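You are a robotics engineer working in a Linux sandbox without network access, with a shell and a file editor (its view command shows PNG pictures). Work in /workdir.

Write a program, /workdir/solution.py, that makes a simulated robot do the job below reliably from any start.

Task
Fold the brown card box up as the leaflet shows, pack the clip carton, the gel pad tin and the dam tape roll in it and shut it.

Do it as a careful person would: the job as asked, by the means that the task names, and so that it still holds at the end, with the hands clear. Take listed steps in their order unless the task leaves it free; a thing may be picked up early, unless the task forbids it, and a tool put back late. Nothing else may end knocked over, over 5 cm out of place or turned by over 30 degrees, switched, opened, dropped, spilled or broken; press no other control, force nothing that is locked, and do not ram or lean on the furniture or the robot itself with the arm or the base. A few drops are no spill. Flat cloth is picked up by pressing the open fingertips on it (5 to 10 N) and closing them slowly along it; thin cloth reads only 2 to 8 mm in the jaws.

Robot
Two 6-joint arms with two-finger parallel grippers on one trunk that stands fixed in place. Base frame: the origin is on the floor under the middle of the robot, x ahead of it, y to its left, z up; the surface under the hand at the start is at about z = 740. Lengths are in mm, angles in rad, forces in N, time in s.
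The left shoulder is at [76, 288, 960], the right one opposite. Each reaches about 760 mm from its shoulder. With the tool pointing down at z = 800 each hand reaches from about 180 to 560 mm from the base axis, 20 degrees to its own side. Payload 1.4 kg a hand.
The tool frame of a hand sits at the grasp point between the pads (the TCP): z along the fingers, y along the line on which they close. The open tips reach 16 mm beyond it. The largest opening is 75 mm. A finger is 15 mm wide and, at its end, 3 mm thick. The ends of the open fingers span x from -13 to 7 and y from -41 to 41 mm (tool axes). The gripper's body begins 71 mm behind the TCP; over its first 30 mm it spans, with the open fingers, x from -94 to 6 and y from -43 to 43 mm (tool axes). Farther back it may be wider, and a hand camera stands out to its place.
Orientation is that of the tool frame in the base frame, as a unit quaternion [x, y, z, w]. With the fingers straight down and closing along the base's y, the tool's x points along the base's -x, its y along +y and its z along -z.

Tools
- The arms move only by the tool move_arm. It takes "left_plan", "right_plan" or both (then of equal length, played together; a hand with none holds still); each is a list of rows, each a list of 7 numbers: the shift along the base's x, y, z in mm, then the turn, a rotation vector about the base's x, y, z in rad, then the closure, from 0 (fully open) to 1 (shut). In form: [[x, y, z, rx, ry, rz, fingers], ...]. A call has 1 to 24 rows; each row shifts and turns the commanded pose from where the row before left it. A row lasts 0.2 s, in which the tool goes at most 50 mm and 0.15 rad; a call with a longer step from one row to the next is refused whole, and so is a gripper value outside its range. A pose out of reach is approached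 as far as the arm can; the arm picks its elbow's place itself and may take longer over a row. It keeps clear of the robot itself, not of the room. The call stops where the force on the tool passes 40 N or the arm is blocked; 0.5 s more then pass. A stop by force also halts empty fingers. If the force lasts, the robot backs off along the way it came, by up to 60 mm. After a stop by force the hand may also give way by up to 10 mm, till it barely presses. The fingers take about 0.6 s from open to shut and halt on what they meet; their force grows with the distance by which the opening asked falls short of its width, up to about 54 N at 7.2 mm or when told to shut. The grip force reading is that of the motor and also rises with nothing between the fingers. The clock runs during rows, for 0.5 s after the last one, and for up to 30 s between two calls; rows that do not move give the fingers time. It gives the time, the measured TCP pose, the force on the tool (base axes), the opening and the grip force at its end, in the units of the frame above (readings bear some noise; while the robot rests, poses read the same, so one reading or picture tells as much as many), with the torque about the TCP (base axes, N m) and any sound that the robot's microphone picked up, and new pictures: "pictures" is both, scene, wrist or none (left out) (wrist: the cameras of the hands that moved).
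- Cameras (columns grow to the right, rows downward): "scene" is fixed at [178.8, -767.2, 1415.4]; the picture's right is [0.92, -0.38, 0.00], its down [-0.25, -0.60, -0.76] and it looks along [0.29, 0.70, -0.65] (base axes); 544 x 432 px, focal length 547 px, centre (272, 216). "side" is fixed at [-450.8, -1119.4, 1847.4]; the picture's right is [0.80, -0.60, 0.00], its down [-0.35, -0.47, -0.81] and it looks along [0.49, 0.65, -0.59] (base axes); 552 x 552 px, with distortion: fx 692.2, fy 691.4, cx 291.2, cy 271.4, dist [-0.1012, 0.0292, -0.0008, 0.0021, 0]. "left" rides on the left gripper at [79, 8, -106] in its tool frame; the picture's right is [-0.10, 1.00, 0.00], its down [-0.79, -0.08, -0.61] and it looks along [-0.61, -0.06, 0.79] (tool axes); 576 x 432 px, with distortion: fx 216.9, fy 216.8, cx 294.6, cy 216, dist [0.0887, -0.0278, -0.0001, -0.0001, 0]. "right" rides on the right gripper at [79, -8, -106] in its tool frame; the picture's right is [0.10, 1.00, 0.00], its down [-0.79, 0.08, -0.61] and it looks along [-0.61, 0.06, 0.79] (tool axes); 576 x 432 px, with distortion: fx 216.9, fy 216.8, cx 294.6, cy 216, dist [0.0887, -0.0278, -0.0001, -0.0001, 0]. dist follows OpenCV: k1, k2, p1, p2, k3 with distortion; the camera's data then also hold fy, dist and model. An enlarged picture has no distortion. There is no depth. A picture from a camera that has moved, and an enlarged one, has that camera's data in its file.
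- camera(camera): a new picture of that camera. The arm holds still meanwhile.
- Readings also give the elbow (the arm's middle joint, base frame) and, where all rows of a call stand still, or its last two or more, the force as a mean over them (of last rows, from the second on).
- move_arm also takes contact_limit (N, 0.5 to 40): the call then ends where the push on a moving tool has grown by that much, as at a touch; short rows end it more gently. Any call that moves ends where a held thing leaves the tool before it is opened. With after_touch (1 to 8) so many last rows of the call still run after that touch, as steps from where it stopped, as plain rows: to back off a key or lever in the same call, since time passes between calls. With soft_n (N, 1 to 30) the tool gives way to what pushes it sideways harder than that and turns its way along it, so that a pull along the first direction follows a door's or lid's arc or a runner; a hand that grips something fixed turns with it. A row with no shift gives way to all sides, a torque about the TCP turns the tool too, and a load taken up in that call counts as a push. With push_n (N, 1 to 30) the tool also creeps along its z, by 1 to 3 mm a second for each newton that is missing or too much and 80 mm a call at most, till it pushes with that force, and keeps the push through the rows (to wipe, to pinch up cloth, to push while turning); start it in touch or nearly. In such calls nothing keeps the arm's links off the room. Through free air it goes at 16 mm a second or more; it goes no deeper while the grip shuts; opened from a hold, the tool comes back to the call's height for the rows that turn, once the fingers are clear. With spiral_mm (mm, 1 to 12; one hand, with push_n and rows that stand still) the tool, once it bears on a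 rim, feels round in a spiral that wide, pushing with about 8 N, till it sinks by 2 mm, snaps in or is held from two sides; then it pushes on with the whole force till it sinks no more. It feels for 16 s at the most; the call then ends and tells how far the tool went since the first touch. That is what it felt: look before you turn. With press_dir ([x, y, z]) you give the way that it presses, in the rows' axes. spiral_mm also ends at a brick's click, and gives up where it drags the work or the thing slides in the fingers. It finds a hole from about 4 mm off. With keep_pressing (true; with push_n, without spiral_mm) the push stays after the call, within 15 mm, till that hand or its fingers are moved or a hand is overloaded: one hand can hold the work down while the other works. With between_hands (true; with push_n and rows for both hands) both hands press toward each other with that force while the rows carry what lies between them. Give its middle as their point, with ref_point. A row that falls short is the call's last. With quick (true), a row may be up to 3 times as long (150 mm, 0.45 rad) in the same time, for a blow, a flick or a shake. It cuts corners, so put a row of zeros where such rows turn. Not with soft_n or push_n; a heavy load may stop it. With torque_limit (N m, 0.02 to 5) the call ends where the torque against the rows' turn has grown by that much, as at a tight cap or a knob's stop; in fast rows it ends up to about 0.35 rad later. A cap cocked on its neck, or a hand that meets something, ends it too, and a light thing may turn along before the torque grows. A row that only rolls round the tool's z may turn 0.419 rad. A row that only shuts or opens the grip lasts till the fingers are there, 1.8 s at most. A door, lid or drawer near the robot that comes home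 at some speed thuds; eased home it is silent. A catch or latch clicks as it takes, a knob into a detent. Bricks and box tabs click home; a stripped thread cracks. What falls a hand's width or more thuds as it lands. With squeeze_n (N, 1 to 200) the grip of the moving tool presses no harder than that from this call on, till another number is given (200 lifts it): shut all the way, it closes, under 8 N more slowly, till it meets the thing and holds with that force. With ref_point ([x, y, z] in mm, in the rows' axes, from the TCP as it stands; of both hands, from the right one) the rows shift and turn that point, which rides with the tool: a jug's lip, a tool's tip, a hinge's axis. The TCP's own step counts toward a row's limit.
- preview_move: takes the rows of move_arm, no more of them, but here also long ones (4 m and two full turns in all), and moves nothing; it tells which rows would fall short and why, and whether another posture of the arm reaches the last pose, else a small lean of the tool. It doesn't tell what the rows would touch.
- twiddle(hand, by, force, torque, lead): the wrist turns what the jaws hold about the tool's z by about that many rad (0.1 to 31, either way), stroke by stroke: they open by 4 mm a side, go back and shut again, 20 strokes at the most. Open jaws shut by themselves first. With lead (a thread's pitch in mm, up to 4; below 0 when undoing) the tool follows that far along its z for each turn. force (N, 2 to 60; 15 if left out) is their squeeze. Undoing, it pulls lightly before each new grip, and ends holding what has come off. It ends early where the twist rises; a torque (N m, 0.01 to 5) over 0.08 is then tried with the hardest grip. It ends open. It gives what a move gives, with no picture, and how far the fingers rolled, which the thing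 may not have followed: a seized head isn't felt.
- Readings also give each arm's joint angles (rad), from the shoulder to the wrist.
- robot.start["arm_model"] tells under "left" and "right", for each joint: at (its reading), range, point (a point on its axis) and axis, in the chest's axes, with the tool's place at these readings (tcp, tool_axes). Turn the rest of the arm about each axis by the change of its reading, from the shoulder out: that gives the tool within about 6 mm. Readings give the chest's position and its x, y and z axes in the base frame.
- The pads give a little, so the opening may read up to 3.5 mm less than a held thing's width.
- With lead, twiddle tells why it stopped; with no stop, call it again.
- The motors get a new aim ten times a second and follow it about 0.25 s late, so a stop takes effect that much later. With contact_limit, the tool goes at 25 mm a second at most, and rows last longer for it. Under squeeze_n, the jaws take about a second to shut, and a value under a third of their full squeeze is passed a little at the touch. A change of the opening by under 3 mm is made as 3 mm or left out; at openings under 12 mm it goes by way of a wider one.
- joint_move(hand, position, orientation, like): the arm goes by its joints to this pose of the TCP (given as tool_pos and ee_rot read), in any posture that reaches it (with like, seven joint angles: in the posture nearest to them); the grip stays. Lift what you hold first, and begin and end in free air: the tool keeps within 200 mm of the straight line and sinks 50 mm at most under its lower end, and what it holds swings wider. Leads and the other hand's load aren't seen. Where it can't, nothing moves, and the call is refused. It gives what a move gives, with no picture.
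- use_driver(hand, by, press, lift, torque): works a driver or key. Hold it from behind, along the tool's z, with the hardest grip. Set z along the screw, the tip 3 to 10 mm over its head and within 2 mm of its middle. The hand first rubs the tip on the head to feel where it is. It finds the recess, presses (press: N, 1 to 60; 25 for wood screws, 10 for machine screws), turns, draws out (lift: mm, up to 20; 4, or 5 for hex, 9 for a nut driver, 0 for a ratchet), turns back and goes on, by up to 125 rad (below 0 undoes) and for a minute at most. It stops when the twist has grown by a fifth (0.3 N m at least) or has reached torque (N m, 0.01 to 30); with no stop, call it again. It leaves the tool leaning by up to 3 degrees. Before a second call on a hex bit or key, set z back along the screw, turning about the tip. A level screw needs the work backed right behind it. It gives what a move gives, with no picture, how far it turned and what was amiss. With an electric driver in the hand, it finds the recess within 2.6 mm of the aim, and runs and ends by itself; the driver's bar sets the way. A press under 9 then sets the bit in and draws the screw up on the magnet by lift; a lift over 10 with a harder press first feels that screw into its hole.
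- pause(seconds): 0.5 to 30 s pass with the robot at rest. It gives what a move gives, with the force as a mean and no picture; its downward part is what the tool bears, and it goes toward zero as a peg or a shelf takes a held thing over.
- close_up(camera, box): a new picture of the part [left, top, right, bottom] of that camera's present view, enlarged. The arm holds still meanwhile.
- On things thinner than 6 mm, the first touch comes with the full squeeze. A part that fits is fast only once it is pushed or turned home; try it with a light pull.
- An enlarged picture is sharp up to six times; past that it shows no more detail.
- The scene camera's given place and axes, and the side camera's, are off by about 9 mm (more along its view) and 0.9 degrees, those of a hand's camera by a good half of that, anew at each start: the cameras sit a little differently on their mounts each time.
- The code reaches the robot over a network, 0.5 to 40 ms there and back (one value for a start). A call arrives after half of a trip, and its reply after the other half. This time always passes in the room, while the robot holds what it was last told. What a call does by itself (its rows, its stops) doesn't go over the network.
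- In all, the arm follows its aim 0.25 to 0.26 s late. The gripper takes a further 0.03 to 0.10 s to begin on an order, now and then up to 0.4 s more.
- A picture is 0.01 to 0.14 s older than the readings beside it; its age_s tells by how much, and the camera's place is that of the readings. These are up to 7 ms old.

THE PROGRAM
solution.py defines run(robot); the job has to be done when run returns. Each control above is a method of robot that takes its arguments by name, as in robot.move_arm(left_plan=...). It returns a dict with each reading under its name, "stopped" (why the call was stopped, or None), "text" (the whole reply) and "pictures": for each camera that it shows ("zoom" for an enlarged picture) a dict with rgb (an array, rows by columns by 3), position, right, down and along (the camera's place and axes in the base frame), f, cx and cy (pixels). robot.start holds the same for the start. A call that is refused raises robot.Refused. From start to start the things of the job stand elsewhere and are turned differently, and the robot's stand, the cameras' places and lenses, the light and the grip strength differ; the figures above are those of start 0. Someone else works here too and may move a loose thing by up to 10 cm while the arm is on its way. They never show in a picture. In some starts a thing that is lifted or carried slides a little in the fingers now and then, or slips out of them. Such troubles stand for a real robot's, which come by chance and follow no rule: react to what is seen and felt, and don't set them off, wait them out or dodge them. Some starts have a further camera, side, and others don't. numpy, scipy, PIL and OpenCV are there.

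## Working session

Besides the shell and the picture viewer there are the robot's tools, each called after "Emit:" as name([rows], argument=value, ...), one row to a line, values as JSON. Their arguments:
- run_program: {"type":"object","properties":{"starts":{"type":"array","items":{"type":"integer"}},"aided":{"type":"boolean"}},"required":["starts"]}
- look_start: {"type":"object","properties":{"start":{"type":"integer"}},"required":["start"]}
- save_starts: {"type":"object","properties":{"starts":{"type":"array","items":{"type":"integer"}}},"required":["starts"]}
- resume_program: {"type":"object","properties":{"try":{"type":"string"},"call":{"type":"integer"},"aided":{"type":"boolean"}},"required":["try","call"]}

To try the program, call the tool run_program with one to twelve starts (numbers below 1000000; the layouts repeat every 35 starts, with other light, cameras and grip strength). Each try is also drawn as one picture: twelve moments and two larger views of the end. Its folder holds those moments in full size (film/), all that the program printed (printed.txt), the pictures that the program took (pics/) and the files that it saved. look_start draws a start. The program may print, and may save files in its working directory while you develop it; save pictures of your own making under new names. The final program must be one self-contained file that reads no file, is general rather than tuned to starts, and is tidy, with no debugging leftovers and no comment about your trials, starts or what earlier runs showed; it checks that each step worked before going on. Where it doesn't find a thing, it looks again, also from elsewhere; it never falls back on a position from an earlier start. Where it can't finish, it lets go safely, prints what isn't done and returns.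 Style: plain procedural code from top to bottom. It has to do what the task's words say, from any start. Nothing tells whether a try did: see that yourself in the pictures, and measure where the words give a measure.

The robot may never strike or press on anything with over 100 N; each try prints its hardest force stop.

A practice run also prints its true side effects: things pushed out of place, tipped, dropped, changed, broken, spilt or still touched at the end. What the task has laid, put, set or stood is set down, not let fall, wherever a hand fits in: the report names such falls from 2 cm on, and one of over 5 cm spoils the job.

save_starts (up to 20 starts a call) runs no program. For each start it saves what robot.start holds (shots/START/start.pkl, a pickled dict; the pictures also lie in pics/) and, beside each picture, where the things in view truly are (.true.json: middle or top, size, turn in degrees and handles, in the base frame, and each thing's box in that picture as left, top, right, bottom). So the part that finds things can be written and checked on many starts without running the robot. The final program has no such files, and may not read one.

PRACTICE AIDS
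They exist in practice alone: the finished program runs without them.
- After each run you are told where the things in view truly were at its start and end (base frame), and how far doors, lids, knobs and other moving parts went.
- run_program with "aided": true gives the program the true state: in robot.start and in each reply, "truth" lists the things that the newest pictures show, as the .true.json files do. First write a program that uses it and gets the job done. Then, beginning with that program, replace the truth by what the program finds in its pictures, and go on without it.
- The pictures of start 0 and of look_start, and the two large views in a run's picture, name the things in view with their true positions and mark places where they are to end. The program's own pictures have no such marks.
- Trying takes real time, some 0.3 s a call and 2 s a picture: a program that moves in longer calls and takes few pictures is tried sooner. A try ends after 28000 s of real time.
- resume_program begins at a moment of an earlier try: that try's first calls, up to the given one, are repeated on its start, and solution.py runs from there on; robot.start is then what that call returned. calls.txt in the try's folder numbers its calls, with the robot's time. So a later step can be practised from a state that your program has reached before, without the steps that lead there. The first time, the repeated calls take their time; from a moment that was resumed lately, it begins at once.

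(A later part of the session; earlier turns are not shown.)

```bash
cd /workdir; ls; cat p1.py
```

```text
cal.pkl
dev.py
dry.py
dv.py
e4.py
lib0.py
lib_box.py
lib_ik.py
lib_mv.py
mk.sh
old
p1.py
p2.py
p3.py
pics
runs
sheet.py
shots
solution.py
start0
t10.py
t11.py
t12.py
t13.py
t14.py
t5.py
t6.py
t7.py
t8.py
t9.py
x1.py
x2.py
x3.py
import cv2
import numpy as np
from scipy.ndimage import map_coordinates
from scipy.optimize import least_squares
from scipy.spatial.transform import Rotation

HANDS = ('left', 'right')
SIDE = {'left': 1, 'right': -1}
OTHER = {'left': 'right', 'right': 'left'}
TABLE = 740.0
UP = np.array([0, 0, 1.0])
DOWN = np.diag([-1.0, 1, -1])
TIP = np.array([0, 0, 16.0])
S = {}  # what the program knows: readings, aims, calibration, the box and the things


class Trouble(Exception):
    """A step can't be done or didn't work."""


# ---------------------------------------------------------------- geometry

def vec(*v):
    return np.array(v, float)


def unit(v):
    return np.asarray(v, float) / np.linalg.norm(v)


def rot(v):
    return cv2.Rodrigues(np.asarray(v, float))[0]


def about(axis, degrees):
    return rot(np.radians(degrees) * np.asarray(axis, float))


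def rotvec(R):
    return Rotation.from_matrix(R).as_rotvec()


def wrap(degrees):
    return (degrees + 180) % 360 - 180


def heading(v):
    return np.degrees(np.arctan2(v[1], v[0]))


def frame(z, y):
    """Tool axes with the fingers along z, closing along y as nearly as can be."""
    z = unit(z)
    x = unit(np.cross(y, z))
    return np.column_stack([x, np.cross(z, x), z])


# ---------------------------------------------------------------- the arms' kinematics

FLANGE = np.array([[0, 0, 1.0], [0, 1, 0], [-1, 0, 0]])
LOW = vec(-2.6, -1.536, 0.035, -1.536, -1.536, -2.059)
HIGH = vec(2.6, 2.059, 3.054, 1.536, 1.536, 2.059)
WEIGHTS = vec(0, 14.4, 9.6, 4.5, 3.5, 7.4)  # N, of the link after each joint
FLEX = vec(0.6, 0.6, 1.1, 8, 14, 8) / 1000  # rad per N m that a joint gives way unseen by its reading


def forward(hand, q):
    """The TCP's place and axes for joint angles q, with a point and the axis of each joint."""
    R = rot([0, 0, q[0]])
    p = vec(60, 300 * SIDE[hand], 960)
    points, axes = [p], [UP]
    p = p + 20 * R[:, 0]
    for angle, link in ((q[1], [0, 0, 264]), (q[2] - np.pi / 2, [245, 0, 60]), (q[3], [74, 0, 0])):
        points.append(p)
        axes.append(R[:, 1])
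        R = R @ rot([0, angle, 0])
        p = p + R @ link
    R = R @ rot([0, 0, q[4]])
    points += [p, p]
    axes += [R[:, 2], R[:, 0]]
    R = R @ rot([q[5], 0, 0]) @ FLANGE
    return p + 166.3 * R[:, 2] + 44 * R[:, 0], R, np.array(points), np.array(axes)


def inverse(hand, p, R):
    """Joint angles for a pose of the TCP, or None beyond the arm's length."""
    wrist = p - 166.3 * R[:, 2] - 44 * R[:, 0] - [60, 300 * SIDE[hand], 960]
    swing = np.arctan2(wrist[1], wrist[0])
    M = rot([0, 0, -swing]) @ R @ FLANGE.T
    pitch = np.arctan2(-M[2, 0], M[0, 0])
    out = np.hypot(wrist[0], wrist[1]) - 20 - 74 * np.cos(pitch)
    up = wrist[2] + 74 * np.sin(pitch)
    span, upper, fore = np.hypot(out, up), 264, 252.24
    if not 30 < span < upper + fore - 0.5:
        return None
    a = np.arctan2(up, out) + np.arccos((upper ** 2 + span ** 2 - fore ** 2) / (2 * upper * span))
    b = np.arctan2(up - upper * np.sin(a), out - upper * np.cos(a)) - np.arctan2(60, 245)
    return vec(swing, np.pi / 2 - a, a - b, pitch + b, np.arcsin(np.clip(M[1, 0], -1, 1)), np.arctan2(-M[1, 2], M[1, 1]))


def torques(hand, q, force, at):
    """The joints' torques (N m) from the arm's weight, and those that press with a force at the tool's point `at`."""
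    p, R, points, axes = forward(hand, q)
    middles = np.vstack([points[0], (points[1:4] + points[2:5]) / 2, points[4] + 20 * R[:, 2], p + R @ [-30, 0, -100]])
    moments = np.cumsum((WEIGHTS[:, None] * middles)[::-1], 0)[::-1] - np.cumsum(WEIGHTS[::-1])[::-1, None] * points
    return (axes[:, 1] * moments[:, 0] - axes[:, 0] * moments[:, 1]) / 1000, np.cross(axes, p + R @ at - points) @ force / 1000


def mount(hand, cal):
    """The turn and the shift by which the arm's foot is off its given place."""
    foot, tilt = vec(60, 300 * SIDE[hand], 960), rot([cal[9], cal[10] - 0.013, 0])
    return tilt, foot + cal[6:9] - tilt @ foot


def joints_for(hand, p, R):
    """The joint readings at which the TCP truly has this pose."""
    tilt, shift = mount(hand, S['cal'][hand])
    q = inverse(hand, tilt.T @ (p - shift), tilt.T @ R)
    return None if q is None else q - S['cal'][hand][:6] - FLEX * torques(hand, q, np.zeros(3), TIP)[0]


def margin(hand, p, R):
    """How far (rad) a pose of the TCP keeps from the joints' ends and from the stretched arm."""
    q = joints_for(hand, p, R)
    return -1.0 if q is None else min((q - LOW).min(), (HIGH - q).min(), q[2] - 0.5)


def read_pose(hand, reply=None):
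    reply = reply or S['reply']
    return np.array(reply[hand + '_tool_pos'], float), Rotation.from_quat(reply[hand + '_ee_rot']).as_matrix()


def read_joints(hand, reply=None):
    a, s = (reply or S['reply'])[hand + '_joint angles'], SIDE[hand]
    q = inverse(hand, *read_pose(hand, reply))
    return vec(-s * a[0], a[1], a[3], a[4], s * (a[5] - np.pi / 2), -s * a[6]) if q is None else q


def true_pose(hand, q=None, cal=None, force=np.zeros(3), at=TIP):
    """Where the TCP truly is at the joint readings q."""
    cal = S['cal'][hand] if cal is None else cal
    q = (read_joints(hand) if q is None else q) + cal[:6]
    weight, press = torques(hand, q, force, at)
    (p, R), (tilt, shift) = forward(hand, q + FLEX * (weight - press / 2))[:2], mount(hand, cal)
    return tilt @ p + shift, tilt @ R


def place_of(hand, at=TIP):
    p, R = true_pose(hand, force=S['arm'][hand]['force'], at=S['arm'][hand]['at'])
    return p + R @ at


# ---------------------------------------------------------------- motion

STIFF = vec(80, 80, 80, 10, 10, 10)  # N m per rad
LAG = np.array([[-5, -17, -19, -15, -13, -10], [6, 19, 13, 13, 14, 12]]) / 1000  # rad by which each joint trails, either way


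def way(p=None, R=None, grip=None, force=None, at=None, seconds=0):
    """A way point: the tool's point `at` goes to p and presses with `force`; what is left out stays."""
    return dict(p=p, R=R, grip=grip, force=force, at=at, seconds=seconds)


def adopt(hand):
    """Take the arm's present pose as its aim."""
    arm = S['arm'][hand]
    arm['sent'] = read_pose(hand)
    arm['p'], arm['R'] = true_pose(hand)
    arm['force'], arm['sense'] = np.zeros(3), np.zeros(6)


def sample(ways, speed, turn):
    """Cut way points into states 0.2 s apart, as many for each hand."""
    now = {h: {k: S['arm'][h][k] for k in ('p', 'R', 'grip', 'force', 'at')} for h in ways}
    path = {h: [] for h in ways}
    for i in range(max(map(len, ways.values()))):
        legs, seconds = {}, 0.2
        for h in ways:
            w = ways[h][i] if i < len(ways[h]) else way()
            a = now[h]
            b = {k: a[k] if w[k] is None else np.asarray(w[k], float) for k in ('R', 'grip', 'force', 'at')}
            first = a['p'] + a['R'] @ b['at']
            last = first if w['p'] is None else np.asarray(w['p'], float)
            b['p'] = last - b['R'] @ b['at']
            twist = rotvec(b['R'] @ a['R'].T)
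            seconds = max(seconds, w['seconds'], np.linalg.norm(last - first) / speed, np.linalg.norm(b['p'] - a['p']) / 200,
                          np.linalg.norm(twist) / turn, np.linalg.norm(b['force'] - a['force']) / 30)
            legs[h], now[h] = (a, b, first, last, twist), b
        count = int(np.ceil(seconds * 5 - 1e-6))
        for h, (a, b, first, last, twist) in legs.items():
            for u in np.arange(1, count + 1) / count:
                R = rot(twist * u) @ a['R']
                path[h].append(dict(p=first + (last - first) * u - R @ b['at'], R=R, at=b['at'],
                                    grip=float(a['grip'] + (b['grip'] - a['grip']) * u),
                                    force=a['force'] + (b['force'] - a['force']) * u))
    return path


def aims(hand, path):
    """Poses to command so that the soft arm follows the path: friction and the wanted force are fed forward."""
    arm = S['arm'][hand]
    before, sense, lag, out = joints_for(hand, arm['p'], arm['R']), arm['sense'], arm['lag'], []
    for state in path:
        q = joints_for(hand, state['p'], state['R'])
        if q is None or (q < LOW).any() or (q > HIGH).any():
            raise Trouble(f'the {hand} hand does not reach {np.round(state["p"])}')
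        step, before = q - (q if before is None else before), q
        sense, lag = np.clip(sense + step / 0.002, -1, 1), LAG + (lag - LAG) * np.exp(-np.abs(step) / 0.25)
        press = torques(hand, q, state['force'], state['at'])[1]
        aim = np.clip(q + lag[0] + (lag[1] - lag[0]) * (sense + 1) / 2 + press * (FLEX / 2 + 1 / STIFF), LOW, HIGH)
        out.append(dict(state, sense=sense, lag=lag, sent=forward(hand, aim)[:2]))
    return out


def move(ways, speed=200, turn=0.65, hold=2, **options):
    """Run way points, given by hand. Tells whether all of it was run."""
    ways = {h: w if isinstance(w, list) else [w] for h, w in ways.items()}
    plan = {h: aims(h, path) for h, path in sample(ways, speed, turn).items()}
    sent = {h: S['arm'][h]['sent'] for h in plan}
    rows = []
    for i in range(len(next(iter(plan.values())))):
        step = {h: np.r_[plan[h][i]['sent'][0] - sent[h][0], rotvec(plan[h][i]['sent'][1] @ sent[h][1].T)] for h in plan}
        parts = int(max(max(np.linalg.norm(d[:3]) / 49, np.linalg.norm(d[3:]) / 0.148) for d in step.values())) + 1
        rows += [{h: [*map(float, step[h] / parts), plan[h][i]['grip']] for h in plan}] * parts
        sent = {h: plan[h][i]['sent'] for h in plan}
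    rows += [{h: [0.0] * 6 + [plan[h][-1]['grip']] for h in plan}] * hold
    pictures = options.pop('pictures', None)
    for i in range(0, len(rows), 24):
        if pictures and i + 24 >= len(rows):
            options['pictures'] = pictures
        reply = S['reply'] = S['robot'].move_arm(**{h + '_plan': [r[h] for r in rows[i:i + 24]] for h in plan}, **options)
        if reply['stopped'] or 'short by' in reply['text']:
            for h in plan:
                adopt(h)
                S['arm'][h]['grip'] = rows[i][h][6]
            return False
    for h in plan:
        S['arm'][h].update(plan[h][-1])
    return True


def settle(*hands, within=1.0):
    """Bring hands that touch nothing nearer to their aims, learning how far each joint trails here."""
    for _ in range(4):
        off = [h for h in hands if np.linalg.norm(place_of(h) - S['arm'][h]['p'] - S['arm'][h]['R'] @ TIP) > within]
        for h in hands:
            arm, q = S['arm'][h], read_joints(h)
            trail, miss = inverse(h, *arm['sent']) - q, joints_for(h, arm['p'], arm['R']) - q
            arm['lag'] = np.where([arm['sense'] < -0.9, arm['sense'] > 0.9], np.clip(trail, LAG - 0.015, LAG + 0.015), arm['lag'])
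            if h in off:
                arm['sense'] = np.where(np.abs(miss) > vec(1, 1, 1, 2, 2, 8) / 1000, np.sign(miss), arm['sense'])
        if not off:
            break
        move({h: way() for h in off})


def begin(robot):
    S.clear()
    S.update(robot=robot, reply=robot.start, cal={h: np.zeros(17) for h in HANDS}, views=[], spots=[], tips={h: [] for h in HANDS})
    S['arm'] = {h: dict(grip=0.0, at=TIP, lag=LAG) for h in HANDS}
    for h in HANDS:
        adopt(h)
```

```bash
cd /workdir; cat p2.py
```

```text
# ---------------------------------------------------------------- the blank

def mirrored(outline):
    return [(-x, y) for x, y in outline[::-1]]


def whole(half):
    return half + mirrored(half)


def blank_panels():
    """Each panel's parent, a point and the axis of its crease, and its outline when flat (x to the right, y to the lid)."""
    panels = {
        'base': (None, None, None, whole([(86.5, -69), (86.5, 69)])),
        'front wall': ('base', (0, -69), (-1, 0), whole([(88, -118), (88, -69)])),
        'wall top': ('front wall', (0, -118), (-1, 0), whole([(84.3, -125), (84.3, -118)])),
        'inner wall': ('wall top', (0, -125), (-1, 0),
                       whole([(31, -172.2), (31, -175.2), (65, -175.2), (65, -172.2), (81, -172.2), (81, -125)])),
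        'back wall': ('base', (0, 69), (1, 0), whole([(86.7, 69), (86.7, 118.3)])),
        'lid': ('back wall', (0, 118.3), (1, 0), whole([(82, 118.3), (82, 246.2)])),
        'lid flap': ('lid', (0, 246.2), (1, 0), whole([(77, 246.2), (65.5, 288)]))}
    for s, name, turn in ((1, 'right', list), (-1, 'left', mirrored)):
        panels[name + ' side'] = ('base', (86.5 * s, 0), (0, -s), turn([(86.5, -66.8), (136, -66.8), (136, 66.8), (86.5, 66.8)]))
        panels[name + ' front ear'] = (name + ' side', (0, -65.6), (-1, 0),
                                       turn([(90, -65.6), (90, -125.5), (124.5, -125.5), (134, -105.5), (134, -65.6)]))
        panels[name + ' back ear'] = (name + ' side', (0, 65.7), (1, 0),
                                      turn([(90, 65.7), (134, 65.7), (134, 102.5), (124.5, 123), (90, 123)]))
        panels[name + ' lid wing'] = ('lid', (82 * s, 0), (0, -s),
                                      turn([(82, 125.5), (89, 127), (99, 133), (108, 144), (117, 159), (123.5, 170.5), (123.5, 225), (82, 240.9)]))
    return panels


def within(outline, x, y):
    outline = np.asarray(outline, float)
    inside = np.zeros(np.shape(x), bool)
    for (x0, y0), (x1, y1) in zip(outline, np.roll(outline, -1, 0)):
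        if y0 != y1:
            inside ^= ((y0 > y) != (y1 > y)) & (x < x0 + (y - y0) * (x1 - x0) / (y1 - y0))
    return inside


def edge_points():
    """Points along the panels' edges: panel, place, outward direction, and whether the edge is a crease."""
    slot = [(29.3, -65.2), (29.3, -60.3), (66, -60.3), (66, -65.2)]
    rows = []
    for i, outline in [*enumerate(p[3] for p in PANELS.values()), (0, slot), (0, mirrored(slot))]:
        outline = np.array(outline, float)
        for a, b in zip(outline, np.roll(outline, -1, 0)):
            count, along = int(np.linalg.norm(b - a) / 4), unit(b - a)
            rows += [[i, *(a + (b - a) * (k + 0.5) / count), along[1], -along[0]] for k in range(count)]
    rows = np.array(rows)
    beyond = (rows[:, 1:3] + 0.4 * rows[:, 3:5]).T
    crease = np.any([within(p[3], *beyond) & (rows[:, 0] != i) for i, p in enumerate(PANELS.values())], 0)
    return rows[:, 0].astype(int), rows[:, 1:3], rows[:, 3:5], crease


PANELS = blank_panels()
INDEX = {name: i for i, name in enumerate(PANELS)}
EDGE_PANEL, EDGE_PLACE, EDGE_OUT, EDGE_CREASE = edge_points()


def flat_box(x, y, yaw):
    return dict(p=vec(x, y, TABLE + 1.5), R=about(UP, yaw), angles=np.zeros(len(PANELS)))


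def panel_frames(box):
    """For each panel the turn and the shift that take its flat coordinates to the base frame."""
    turns, shifts = [box['R']], [box['p']]
    for angle, (parent, point, axis, _) in list(zip(box['angles'], PANELS.values()))[1:]:
        R, t = turns[INDEX[parent]], shifts[INDEX[parent]]
        fold, point = about([*axis, 0], angle), vec(*point, 0)
        turns.append(R @ fold)
        shifts.append(t + R @ (point - fold @ point))
    return np.array(turns), np.array(shifts)


# ---------------------------------------------------------------- cameras

def project(cam, points):
    d = (np.asarray(points, float) - cam['position']) @ cam['axes']
    depth = np.maximum(d[..., 2], 1e-3)
    x, y = np.clip(d[..., 0] / depth, -1.9, 1.9), np.clip(d[..., 1] / depth, -1.9, 1.9)
    k1, k2, p1, p2, k3 = cam['dist']
    r2 = np.minimum(x * x + y * y, cam['r2'])
    scale = 1 + k1 * r2 + k2 * r2 ** 2 + k3 * r2 ** 3
    x, y = x * scale + 2 * p1 * x * y + p2 * (r2 + 2 * x * x), y * scale + p1 * (r2 + 2 * y * y) + 2 * p2 * x * y
    return np.stack([x, y], -1) * cam['focal'] + cam['centre']


def camera_of(picture):
    axes = Rotation.from_matrix(np.column_stack([picture['right'], picture['down'], picture['along']])).as_matrix()
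    height, width = picture['rgb'].shape[:2]
    return dict(rgb=picture['rgb'], position=np.array(picture['position'], float), axes=axes, size=vec(width, height),
                focal=vec(picture['f'], picture.get('fy') or picture['f']), centre=vec(picture['cx'], picture['cy']),
                dist=np.zeros(5) if picture.get('dist') is None else picture['dist'],
                r2=1.1 * (width ** 2 + height ** 2) / (2 * picture['f']) ** 2)


def nudged(cam, change):
    return dict(cam, position=cam['position'] + change[:3], axes=rot(change[3:6]) @ cam['axes'])


def hand_view(hand, picture):
    """A hand camera's picture with the camera in the tool's axes, and the joints' readings."""
    cam, (p, R) = camera_of(picture), read_pose(hand)
    return dict(cam, position=R.T @ (cam['position'] - p), axes=R.T @ cam['axes'], hand=hand, joints=read_joints(hand))


def in_base(view, cal=None):
    """The camera of a hand's view, placed in the base frame by the calibration."""
    cal = S['cal'][view['hand']] if cal is None else cal
    cam, (p, R) = nudged(view, cal[11:]), true_pose(view['hand'], view['joints'], cal)
    return dict(cam, position=p + R @ cam['position'], axes=R @ cam['axes'])


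def pick(image, pixels, order=1):
    return map_coordinates(image, [pixels[..., 1] - 0.5, pixels[..., 0] - 0.5], order=order, mode='nearest')


def in_picture(cam, pixels, border=4):
    return ((pixels > border) & (pixels < cam['size'] - border)).all(-1)


def brownness(rgb):
    """Red over blue: high on card, low on the table and the robot, whatever the shade."""
    rgb = cv2.GaussianBlur(rgb.astype(np.float32), (0, 0), 0.8) + 12
    return np.log(rgb[..., 0] / rgb[..., 2])


def card_mask(rgb):
    """+1 on card, -1 on bright things of other colours, 0 on dark ones."""
    brown, bright = brownness(rgb), cv2.blur(rgb.max(2), (3, 3)) > 70
    level = cv2.threshold(np.uint8(np.clip(brown[bright], -0.2, 0.8) * 200 + 40), 0, 255, cv2.THRESH_OTSU)[0] / 200 - 0.2
    return np.where(brown > level, 1, -1).astype(np.float32) * bright


def top_view(cam, image, z, step):
    """An image of the camera laid onto the plane at height z, rows along x and columns along y."""
    x, y = np.meshgrid(np.arange(0, 950, step), np.arange(-700, 700, step), indexing='ij')
    pixels = project(cam, np.stack([x, y, np.full(x.shape, z)], -1))
    uv = np.float32(pixels - 0.5)
    return cv2.remap(image, uv[..., 0], uv[..., 1], cv2.INTER_LINEAR), in_picture(cam, pixels, 1)


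def find_blank(cam):
    """The flat blank's place and turn, by its outline anywhere on the table, and how well that matches (up to 1)."""
    step, half = 4, 80
    image, seen = top_view(cam, card_mask(cam['rgb']), TABLE + 3, step)
    image = np.pad(image * seen, half)
    best = (-1,)
    for yaw in range(-180, 180, 3):
        shape = np.zeros((2 * half + 1,) * 2, np.uint8)
        for panel in PANELS.values():
            corners = np.array(panel[3]) @ about(UP, yaw)[:2, :2].T / step + half
            cv2.fillPoly(shape, [np.int32(corners[:, ::-1] * 16)], 1, shift=4)
        template = np.float32(2.0 * shape - cv2.dilate(shape, np.ones((11, 11))))
        score = cv2.matchTemplate(image, template, cv2.TM_CCORR) / np.abs(template).sum()
        i, j = np.unravel_index(score.argmax(), score.shape)
        best = max(best, (score[i, j], i * step, j * step - 700, yaw))
    return flat_box(*best[1:]), best[0]


def flat_edges(box):
    """The cut edges on the upper face of the flat blank: points and outward directions."""
    cut = ~EDGE_CREASE
    return (np.c_[EDGE_PLACE[cut], np.full(cut.sum(), 1.5)] @ box['R'].T + box['p'],
            np.c_[EDGE_OUT[cut], np.zeros(cut.sum())] @ box['R'].T)


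def align_roughly(cam, box, reach):
    """Turn the camera, by up to `reach` degrees, so that the flat blank's outline has card inside and none outside."""
    points, out = flat_edges(box)
    mask = cv2.GaussianBlur(card_mask(cam['rgb']), (0, 0), 1.5)
    pairs = np.stack([points - 6 * out, points + 6 * out])[:, ::3]
    best, turn = -1e9, np.zeros(3)
    for span in (reach, reach / 3):
        centre = turn
        for step in np.stack(np.meshgrid(*[np.linspace(-span, span, n) for n in (11, 11, 5)]), -1).reshape(-1, 3):
            pixels = project(nudged(cam, np.r_[0, 0, 0, cam['axes'] @ np.radians(centre + step)]), pairs)
            values = pick(mask, pixels, 0) * in_picture(cam, pixels).all(0)
            if (values[0] - values[1]).sum() > best:
                best, turn = (values[0] - values[1]).sum(), centre + step
    return nudged(cam, np.r_[0, 0, 0, cam['axes'] @ np.radians(turn)])


def align(cam, box, reaches=(14, 8, 5, 3, 3)):
    """Move the camera so that the flat blank's outline lies on the picture's edges. Gives it and the count of points that fit."""
    points, out = flat_edges(box)
    rgb = cam['rgb'].astype(np.float32)
    card = cv2.GaussianBlur(rgb[..., 0] - rgb[..., 2], (0, 0), 0.7)
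    robot = cv2.dilate(cv2.morphologyEx(np.uint8(rgb.max(2) < 70), cv2.MORPH_OPEN, np.ones((5, 5))), np.ones((7, 7)))
    change, fitting = np.zeros(6), 0
    for reach in reaches:
        now = nudged(cam, change)
        pixels = project(now, points)
        along = project(now, points + np.cross(UP, out)) - pixels
        normal = along[:, ::-1] * [-1, 1] / (np.linalg.norm(along, axis=1)[:, None] + 1e-9)
        offsets = np.arange(-reach - 1, reach + 1.1, 0.5)
        line = pixels[:, None] + normal[:, None] * offsets[:, None]
        profile = pick(card, line)
        drop, offsets = (profile[:, :-4] - profile[:, 4:]) * (1 - pick(robot, line[:, 2:-2], 0)), offsets[2:-2]
        k = np.clip((drop * np.exp(-0.5 * (offsets / reach) ** 2)).argmax(1), 1, len(offsets) - 2)
        a, b, c = (drop[np.arange(len(k)), k + i] for i in (-1, 0, 1))
        found = pixels + normal * (offsets[k] + np.clip(0.25 * (a - c) / np.minimum(a - 2 * b + c, -1e-6), -0.5, 0.5))[:, None]
        ok = in_picture(cam, pixels) & (b > 12) & (a > 0) & (c > 0)
        if ok.sum() < 30:
            return cam, 0
        fit = least_squares(lambda v: np.r_[((project(nudged(cam, v), points[ok]) - found[ok]) * normal[ok]).sum(1), v / ([30] * 3 + [0.1] * 3)],
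                            change, loss='cauchy', f_scale=reach / 6, x_scale=[1] * 3 + [0.005] * 3, max_nfev=15)
        change, fitting = fit.x, int((np.abs(fit.fun[:-6]) < 0.7).sum())
    return nudged(cam, change), fitting


# ---------------------------------------------------------------- calibration

TIP_MARKS = np.array([[5.5, -38.65, 14.5], [5.5, 38.65, 14.5]])  # the open fingers' corners that stand out in their camera
CAL_SPREAD = np.r_[[0.008] * 3, [0.04] * 3, [4] * 3, [0.006] * 2, [6] * 3, [0.006] * 3]  # joints' zeros, arm's foot, camera's mount


def find_tips(view):
    """The pixels of the two open fingers' ends, or None against a dark ground."""
    grey, found = view['rgb'].astype(np.float32).mean(2), []
    for mark in TIP_MARKS:
        pixel = project(view, mark)
        along, corner = unit(pixel - project(view, mark * [0, 1.04, 0] - [0, 0, 10])), np.int32(pixel) - 32
        patch = cv2.resize(grey[corner[1]:corner[1] + 84, corner[0]:corner[0] + 64], None, fx=4, fy=4, interpolation=cv2.INTER_CUBIC)
        dark = np.percentile(patch, 4)
        labels = cv2.connectedComponents(np.uint8(patch < dark + 30))[1]
        if not labels[-1].any():
            return None
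        points = np.argwhere(labels == np.bincount(labels[-1][labels[-1] > 0]).argmax())[:, ::-1]
        x, y = points[(points @ along).argmax()]
        if y < 24 or not 20 <= x < patch.shape[1] - 20:
            return None
        light = np.percentile(patch[y - 24:y + 12, x - 20:x + 20], 65)
        labels = cv2.connectedComponents(np.uint8(patch < (dark + light) / 2 + 3))[1]
        if light < dark + 55 or not labels[y, x]:
            return None
        points = np.argwhere(labels == labels[y, x])[:, ::-1]
        far = points @ along
        end = points[far > far.max() - 12].mean(0)
        found.append((end + along * (far.max() - end @ along) + 0.5) / 4 + corner)
    return np.array(found)


def calibration_errors(values):
    """Misfits of both arms' calibration and the blank's spots to all that the hand cameras have seen."""
    cal, spots = dict(zip(HANDS, values[:34].reshape(2, 17))), values[34:].reshape(-1, 3)
    errors = [cal[h] / CAL_SPREAD for h in HANDS] + [(spots - S['spots']).ravel() / 1000]
    for view, spot, position, axes in S['views']:
        cam, box = in_base(view, cal[view['hand']]), flat_box(*spots[spot])
        errors.append((cam['position'] + 150 * cam['axes'][:, 2] - box['p'] - box['R'] @ (position + 150 * axes[:, 2])) / 0.7)
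        errors.append(cv2.Rodrigues(cam['axes'] @ (box['R'] @ axes).T)[0].ravel() / 0.0025)
    for h in HANDS:
        if S['tips'][h]:
            seen = np.median([tips for _, tips in S['tips'][h]], 0)
            errors.append((project(nudged(S['tips'][h][0][0], cal[h][11:]), TIP_MARKS) - seen).ravel() / 0.3)
    return np.concatenate(errors)


def learn_from(hand, picture, rough):
    """Fit the flat blank in a hand's picture, and improve the calibration and the blank's place by it."""
    view, box = hand_view(hand, picture), S['box']
    tips = find_tips(view) if S['arm'][hand]['grip'] == 0 else None
    if tips is not None:
        S['tips'][hand].append((dict(view, rgb=None), tips))
    cam, fitting = align(align_roughly(in_base(view), box, rough), box)
    if fitting < 110:
        return False
    S['views'].append((dict(view, rgb=None), len(S['spots']) - 1, box['R'].T @ (cam['position'] - box['p']), box['R'].T @ cam['axes']))
    recalibrate()
    return True


def recalibrate():
    values = np.r_[S['cal']['left'], S['cal']['right'], np.ravel(S['spots'])]
    steps = np.r_[CAL_SPREAD, CAL_SPREAD, np.ones(len(values) - 34)] / 100
    slopes = None
    for _ in range(4):
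        errors = calibration_errors(values)
        if slopes is None:
            slopes = np.column_stack([calibration_errors(values + step) - errors for step in np.diag(steps)])
            weights = np.ones(len(errors))
        else:
            weights = (1 + (errors / 3) ** 2) ** -0.5
        values = values - steps * np.linalg.lstsq(slopes * weights[:, None], errors * weights, rcond=None)[0]
    for h, cal in zip(HANDS, values[:34].reshape(2, 17)):
        arm = S['arm'][h]
        q, S['cal'][h] = joints_for(h, arm['p'], arm['R']), cal
        arm['p'], arm['R'] = true_pose(h, q)
    S['spots'] = list(values[34:].reshape(-1, 3))
    S['box'] = flat_box(*S['spots'][-1])


def viewing_poses(hand, count):
    """Poses of the fingertips from which the hand's camera sees much of the blank, with the joints as unlike as can be."""
    s, points = SIDE[hand], flat_edges(S['box'])[0][::4]
    lens, poses = S['lens'][hand], []
    for x, y, z, lean, pitch, roll in np.stack(np.meshgrid([310, 390, 470], [-60, 40, 140, 240], [815, 870], [-10, 20, 45], [-25, 5], [-65, -20, 25, 70]), -1).reshape(-1, 6):
        R = about([-s, 0, 0], lean) @ about([0, 1, 0], pitch) @ about(UP, roll * s) @ DOWN
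        p = vec(x, y * s, z) - R @ TIP
        if margin(hand, p, R) > 0.2 and min((p + R @ [100, 0, -120])[0], (p + R @ [-44, 0, -200])[0]) > 220:
            pixels = project(dict(lens, position=p + R @ lens['position'], axes=R @ lens['axes']), points)
            clear = in_picture(lens, pixels, 10) & (pixels[:, 1] < 190 + 0.6 * np.abs(pixels[:, 0] - 290))
            poses.append((clear.mean(), p + R @ TIP, R, joints_for(hand, p, R)))
    poses = sorted(poses, key=lambda pose: -pose[0])[:max(40, len(poses) // 3)]
    chosen = poses[:1]
    while len(chosen) < count:
        chosen.append(max(poses, key=lambda pose: min(np.linalg.norm(pose[3] - c[3]) for c in chosen)))
    return [pose[1:3] for pose in chosen]


def parked(hand):
    return way([280, 380 * SIDE[hand], 900], DOWN, 0, np.zeros(3), TIP)


def calibrate():
    """Find the blank from afar, then learn from it where the fingers and all cameras truly are."""
    S['lens'] = {h: dict(hand_view(h, S['robot'].start['pictures'][h]), rgb=None) for h in HANDS}
    move({h: parked(h) for h in HANDS}, pictures='scene')
    scene = camera_of(S['reply']['pictures']['scene'])
    S['box'], match = find_blank(scene)
    S['spots'].append(vec(*S['box']['p'][:2], heading(S['box']['R'][:, 0])))
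    for h in HANDS:
        good = 0
        for p, R in viewing_poses(h, 10):
            move({h: way(p, R, at=TIP)}, hold=3, pictures='wrist')
            good += learn_from(h, S['reply']['pictures'][h], 10 if good < 2 else 4)
            if good == 6:
                break
        move({h: parked(h)})
    S['scene'] = dict(align(align_roughly(scene, S['box'], 2.5), S['box'], (6, 4, 3, 2, 2))[0], rgb=None)
```

```bash
cd /workdir; cat p3.py; echo ------; cat dev.py; echo -----; cat x3.py; echo ----; cat dry.py; cat mk.sh
```

```text
# ---------------------------------------------------------------- room for the hands

BALLS = np.array([[0, 0, 5, 12], [-12, 0, -25, 22], [-30, 0, -52, 33], [-44, 0, -125, 64], [85, 0, -115, 22], [-44, 0, -175, 44]], float)


def balls(p, R):
    """The middles of balls that cover a hand with its TCP at p."""
    return p + BALLS[:, :3] @ R.T


def gap_between(a, b):
    return (np.linalg.norm(a[..., :, None, :] - b[..., None, :, :], axis=-1) - BALLS[:, 3:] - BALLS[:, 3]).min((-1, -2))


def ease(hand, p, R):
    """Above 0 where a pose of the TCP is in reach and clear of the robot's body, 1 where it is well so."""
    return min(margin(hand, p, R) / 0.3, ((balls(p, R)[:, 0] - BALLS[:, 3]).min() - 150) / 40, 1.0)


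def tool(bulge=0, out=0, across=0):
    """Tool axes: fingers down, their slanted edges towards the heading `bulge`, the wrist leant along the first and the second axis."""
    return about([0, 1, 0], out) @ about([-1, 0, 0], across) @ about(UP, bulge) @ DOWN


def closure(opening):
    return 1 - opening / 75


# ---------------------------------------------------------------- sliding the blank

def slide_blank(x, y, yaw):
    """Draw the flat blank towards a place with a fingertip of each hand, as far as one hold allows."""
    box, middle = S['box'], vec(0, 56, 0)
    first, turn = box['p'] + box['R'] @ middle, wrap(yaw - heading(box['R'][:, 0]))
    shift = vec(x, y, TABLE + 1.5) + about(UP, yaw) @ middle - first

    def spot(point, part):
        return first + shift * part + about(UP, turn * part) @ box['R'] @ (point - middle) + 3 * UP

    points = [vec(u, v, 0) for v in (-140, -95, -40, 10, 50, 95, 150, 210) for u in (-60, 0, 60)] + [vec(u, v, 0) for u in (-112, 112) for v in (-40, 40)]
    for share in (1, 0.7, 0.5, 0.3):
        holds = {h: [] for h in HANDS}
        for h in HANDS:
            for point in points:
                path = [spot(point, part) for part in np.linspace(0, share, 4)]
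                if min(p[0] for p in path) > S['edge'] + 15:
                    turns = [tool(b * SIDE[h], out, across * SIDE[h]) for b, out, across in ((0, -20, 25), (-50, -10, 20), (-60, 5, 15), (-40, -25, 35))]
                    score, R = max(((min(ease(h, p - R @ TIP, R) for p in path), R) for R in turns), key=lambda pair: pair[0])
                    holds[h].append((score, point, R, np.array([balls(p - R @ TIP, R) for p in path])))
        pairs = [(min(a[0], b[0], gap_between(a[3], b[3]).min() / 50, np.linalg.norm(a[1] - b[1]) / 200,
                      (a[3][:, 0, 1] - b[3][:, 0, 1]).min() / 60), a, b) for a in holds['left'] for b in holds['right']]
        score, *chosen = max(pairs, key=lambda pair: pair[0], default=(0,))
        if score > 0.5:
            break
    else:
        raise Trouble('the blank lies out of the reach of both hands')
    hold, count = dict(zip(HANDS, chosen)), int(abs(turn) * share / 10) + 1
    move({h: [way(spot(hold[h][1], 0) + 80 * UP, hold[h][2], 1, at=TIP), way(spot(hold[h][1], 0) + 10 * UP)] for h in HANDS})
    move({h: [way(spot(hold[h][1], 0)), way(force=-10 * UP)] for h in HANDS}, speed=40)
    pull = {h: 5 * unit(spot(hold[h][1], share) - spot(hold[h][1], 0.9 * share)) - 10 * UP for h in HANDS}
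    move({h: [way(spot(hold[h][1], share * (i + 1) / count), force=pull[h]) for i in range(count)] for h in HANDS}, speed=80)
    for _ in range(3):
        miss = {h: (spot(hold[h][1], share) - place_of(h)) * [1, 1, 0] for h in HANDS}
        print('miss', miss)
        if max(map(np.linalg.norm, miss.values())) < 4:
            break
        move({h: way(force=S['arm'][h]['force'] + np.clip(0.3 * miss[h], -3, 3)) for h in HANDS})
    a, b = (place_of(h) for h in HANDS)
    R = about(UP, heading(a - b) - heading(hold['left'][1] - hold['right'][1]))
    S['box'] = flat_box(*((a + b - R @ (hold['left'][1] + hold['right'][1])) / 2)[:2], heading(R[:, 0]))
    move({h: [way(force=np.zeros(3)), way(spot(hold[h][1], share) + 90 * UP)] for h in HANDS})


def look_at_blank(hands=HANDS):
    """Measure where the flat blank lies now."""
    S['spots'].append(vec(*S['box']['p'][:2], heading(S['box']['R'][:, 0])))
    for h in hands:
        move({OTHER[h]: parked(OTHER[h])})
        for p, R in viewing_poses(h, 3):
            move({h: way(p, R, 0, at=TIP)}, hold=3, pictures='wrist')
            if learn_from(h, S['reply']['pictures'][h], 8):
                break
        else:
            raise Trouble('the blank is not where it was drawn to')


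# ---------------------------------------------------------------- moves in the box's own axes

def boxed(p=None, R=None, grip=None, force=None, at=None, seconds=0):
    """A way point in the box's axes: away from the robot, towards the lid, and up from the table."""
    mirror = S['mirror']
    axes = S['box']['R'] * [mirror, 1, 1]
    return way(None if p is None else S['box']['p'] + axes @ (np.asarray(p) - 1.5 * UP), None if R is None else axes @ R * [1, mirror, 1], grip,
               None if force is None else axes @ force, None if at is None else np.asarray(at) * [1, mirror, 1], seconds)


def pad_corner(R, opening, side):
    """In the tool's axes, the lowest point of the pad's end on the finger that lies towards `side`."""
    return vec(6 * np.clip(-R[2, 0] / 0.1, -1, 1), np.sign(R[:, 1] @ side) * opening / 2, 16)
------

# ================= development aids
import pickle, os, time, inspect
np.set_printoptions(precision=1, suppress=True, linewidth=200)
DEV = dict(calls=0, truth={}, log=[])
class Spy:
    def __init__(s, robot): s.r = robot; s.start = robot.start; s.Refused = robot.Refused; note(robot.start)
    def __getattr__(s, name):
        def call(**kw):
            r = getattr(s.r, name)(**kw); DEV['calls'] += 1; note(r)
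            if r.get('stopped') or 'short by' in r['text']: print('   STOP', DEV['calls'], r['stopped'], [l[:200] for l in r['text'].split('\n') if 'short by' in l])
            for l in r['text'].split('\n'):
                if 'sound' in l or 'click' in l: print('   SOUND', DEV['calls'], l[:200])
            return r
        return call
def note(r):
    for t in r.get('truth', []) or []: DEV['truth'][t['name'].replace('brown card box', '').strip() or 'base'] = dict(t, call=DEV['calls'])
def save(name):
    pickle.dump(({k: v for k, v in S.items() if k != 'robot'}, DEV), open(f'ck_{name}.pkl', 'wb')); print('CHECKPOINT', name, 'call', DEV['calls'], 't', S['reply']['clock'])
def load(robot, path):
    s, d = pickle.load(open(path, 'rb')); S.clear(); S.update(s); DEV.update(d); S['robot'] = Spy(robot)
def truth(tag='', cam='scene'):
    if cam: S['robot'].camera(camera=cam)
    T = DEV['truth']; b = T['base']; short = lambda n: ''.join(w[0] for w in n.split()) if n != 'lid' else n
    print('  T', tag, b['centre'], b['yaw'], b['tilt'], ' '.join(f"{short(k)}={t['now']}{'' if t['call']==DEV['calls'] else '?'}" for k, t in sorted(T.items()) if 'now' in t and abs(t['now']) > .9))
def true_box():
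    T = DEV['truth']; P = [(0, 0)]; Q = [T['base']['centre'][:2]]
    for n in ('left side', 'right side', 'front wall', 'back wall'):
        if n in T and T[n]['call'] == T['base']['call']: P.append(PANELS[n][1]); Q.append(T[n]['pivot'][:2])
    P = np.array(P, float); Q = np.array(Q, float)
    x = least_squares(lambda v: np.r_[((P @ about(UP, v[2])[:2, :2].T) + v[:2] - Q).ravel(), v[2] - T['base']['yaw']], [*Q[0], T['base']['yaw']]).x
    b = flat_box(*x)
    for n, i in INDEX.items():
        if n in T and 'now' in T[n]: b['angles'][i] = T[n]['now']
    return b
def zoom(P, rad, name='scene'):
    c = S['scene'] if name == 'scene' else camera_of(DEV['side'])
    u, v = project(c, P); k = rad * c['focal'][0] / ((np.asarray(P) - c['position']) @ c['axes'][:, 2]); W, H = c['size']
    k = min(k, H / 2 - 1); a = k * W / H; u = np.clip(u, a, W - a); v = np.clip(v, k, H - k)
    return S['robot'].close_up(camera=name, box=[int(max(0, u - a)), int(max(0, v - k)), int(min(W, u + a)), int(min(H, v + k))])['pictures']['zoom']
_move = move
def move(ways, **kw):
    ok = _move(ways, **kw)
    DEV['log'].append({h: (dict(S['arm'][h]), read_joints(h), S['cal'][h].copy(), kw.get('hold', 2)) for h in ways})
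    return ok
def show(tag, *hs):
    b = S['box']; r = S['reply']
    for h in hs:
        a = S['arm'][h]; p = place_of(h, a['at'])
        print('  ', tag, h[0], 'at', b['R'].T @ (p - b['p'] + [0, 0, 1.5]), 'err', b['R'].T @ (p - a['p'] - a['R'] @ a['at']), 'F', b['R'].T @ r[h + '_ft_force'], 'w', r[h + '_width'], 'gap', hgap())
def W(*v): b=S['box']; return b['p']+b['R']@(vec(*v)-[0,0,1.5])
def V(*v): return S['box']['R']@vec(*v)
def start(robot):
    begin(Spy(robot)); DEV['side']=robot.start['pictures'].get('side'); calibrate(); save('cal'); print(S['spots'])
def hzoom(h,P,rad):
    c=in_base(dict(S['lens'][h],joints=read_joints(h)))
    u,v=project(c,P); k=rad*c['focal'][0]/((np.asarray(P)-c['position'])@c['axes'][:,2]); Wd,H=c['size']
    k=min(k,H/2-1); a=k*Wd/H; u=np.clip(u,a,Wd-a); v=np.clip(v,k,H-k)
    return S['robot'].close_up(camera=h,box=[int(max(0,u-a)),int(max(0,v-k)),int(min(Wd,u+a)),int(min(H,v+k))])['pictures']['zoom']
def ang(*names): return [DEV['truth'][n]['now'] if DEV['truth'][n]['call']==DEV['calls'] else None for n in names]
def hands(): return ('right','left') if S['mirror']>0 else ('left','right')
def tboxrel():
    b=true_box(); return np.round(S['box']['R'].T@(b['p']+DEV.get('off',0)-S['box']['p']),1)[:2], round(wrap(heading(b['R'][:,0])-heading(S['box']['R'][:,0])),1)
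def hgap(): return round(float(gap_between(*[balls(*true_pose(h)) for h in HANDS])))
-----
def run(robot):
    load(robot,'/workdir/runs/023_start12/ck_cal.pkl')
    P=20; N=12; v=30
    for F,m in (('right',1),):
        S['mirror']=m
        w=62; R=tool(90,4); inner=lambda w: pad_corner(R,w,[-1,0,0]); u=79
        move({F:[boxed([u,v,70],R,closure(w),[0,0,0],at=inner(w)),boxed([u,v,10])]}); settle(F); show('above',F)
        move({F:[boxed([u,v,3]),boxed(force=-P*UP)]},speed=30); show('down',F)
        move({F:boxed(grip=1,seconds=.2)},hold=6,squeeze_n=N); w=S['reply'][F+'_width']
        show('pinched',F); truth(cam=F)
        for a in (35,50):
            ok=move({F:boxed([u,v,3],tool(90,-a),at=inner(w))},hold=3,turn=.4); show('rolled',F); truth(cam=F)
        move({F:boxed([u,v,3],tool(90,-25))},turn=.4)
        move({F:boxed([u,v,3],grip=closure(70),at=inner(70),force=-3*UP,seconds=.8)},squeeze_n=200); truth('open',cam=F)
        move({F:[boxed(force=[0,0,0]),boxed([u,v,60])]})
        arc=lambda t,r,**k: boxed([86.5+r*np.cos(np.radians(t)),v,1.5+r*np.sin(np.radians(t))],tool(90,90-t),at=TIP,**k)
        move({F:[arc(36,90,grip=closure(32)),boxed([140,v,32]),boxed([110,v,17])]}); show('around',F); truth(cam=F)
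        move({F:boxed(grip=1)},hold=5); show('gripped',F); truth(cam=F)
        t0=36
        for t1 in (90,110,130,150):
            move({F:[arc(t,26,force=-6*UP) for t in np.linspace(t0,t1,int(abs(t1-t0)/10)+2)[1:]]},hold=3); show(f'at {t1}',F); print(S['reply'][F+'_wrist_torque']); truth(cam=F)
            t0=.62*(t1-13)+5
            move({F:[arc(t,26) for t in np.linspace(t1,t0,int(abs(t1-t0)/10)+2)[1:]]})
            move({F:boxed(grip=closure(30),force=[0,0,0])},hold=4); truth('free',cam=F)
            move({F:boxed(grip=1)},hold=4)
        move({F:boxed(grip=closure(30))},hold=4); move({F:arc(t0,90)}); S['robot'].pause(seconds=20); truth('later',cam=F)
----
import sys,runpy,pickle,numpy as np,os,io,contextlib
from scipy.spatial.transform import Rotation as Rot
os.chdir('/tmp'); G={}; exec(open('/workdir/solution.py').read(),G); S=G['S']
class Fake:
    Refused=Exception; start={}
    def reply(s,grips={}):
        r=dict(S['reply'],stopped=None,text='',truth=[])
        return r
    def move_arm(s,**kw): return s.reply()
    def __getattr__(s,n): return lambda **kw: s.reply()
om=G['_move']; worst=[]
def mv(ways,**kw):
    w={h:x if isinstance(x,list) else [x] for h,x in ways.items()}
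    path=G['sample'](w,kw.get('speed',200),kw.get('turn',.65)); info=[]
    for h in path:
        m=min(G['margin'](h,s['p'],s['R']) for s in path[h]); e=min((G['balls'](s['p'],s['R'])[:,0]-G['BALLS'][:,3]).min() for s in path[h]); info.append(f'{h[0]} m={m:.2f} x={e:.0f}')
    n=len(next(iter(path.values()))); pose=lambda h,i:(path[h][i] if h in path else S['arm'][h])
    g=min(G['gap_between'](*[G['balls'](pose(h,i)['p'],pose(h,i)['R']) for h in G['HANDS']]) for i in range(n))
    ln=sys._getframe(2).f_lineno; bad=any(float(i.split()[1][2:])<.1 or float(i.split()[2][2:])<150 for i in info) or g<10
    if bad or '-v' in sys.argv: sys.stderr.write(f"{'!!' if bad else '  '} line {ln} {info} gap={g:.0f} {[np.round(path[h][-1]['p']) for h in path]}\n")
    try: ok=om(ways,**kw)
    except G['Trouble'] as e:
        sys.stderr.write(f'   {e}\n')
        for h in path: S['arm'][h].update(path[h][-1])
        return True
    r=S['reply']=dict(S['reply'])
    for h in path:
        a=S['arm'][h]; q=G['joints_for'](h,a['p'],a['R']); p,R=G['forward'](h,q)[:2]
        r[h+'_tool_pos']=p; r[h+'_ee_rot']=Rot.from_matrix(R).as_quat(); r[h+'_width']=75*(1-a['grip']) if 'squeeze_n' not in kw or kw['squeeze_n']>100 else r[h+'_width']
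    return True
G['_move']=mv
for n in ('truth','hzoom','zoom','save','settle','observe','look'): G[n]=lambda *a,**k:None
G['ang']=lambda *a:[0]*len(a)
with contextlib.redirect_stdout(io.StringIO()): G['run'](Fake())
print('dry ok')
#!/bin/bash
cat "$@" > /workdir/solution.py
```

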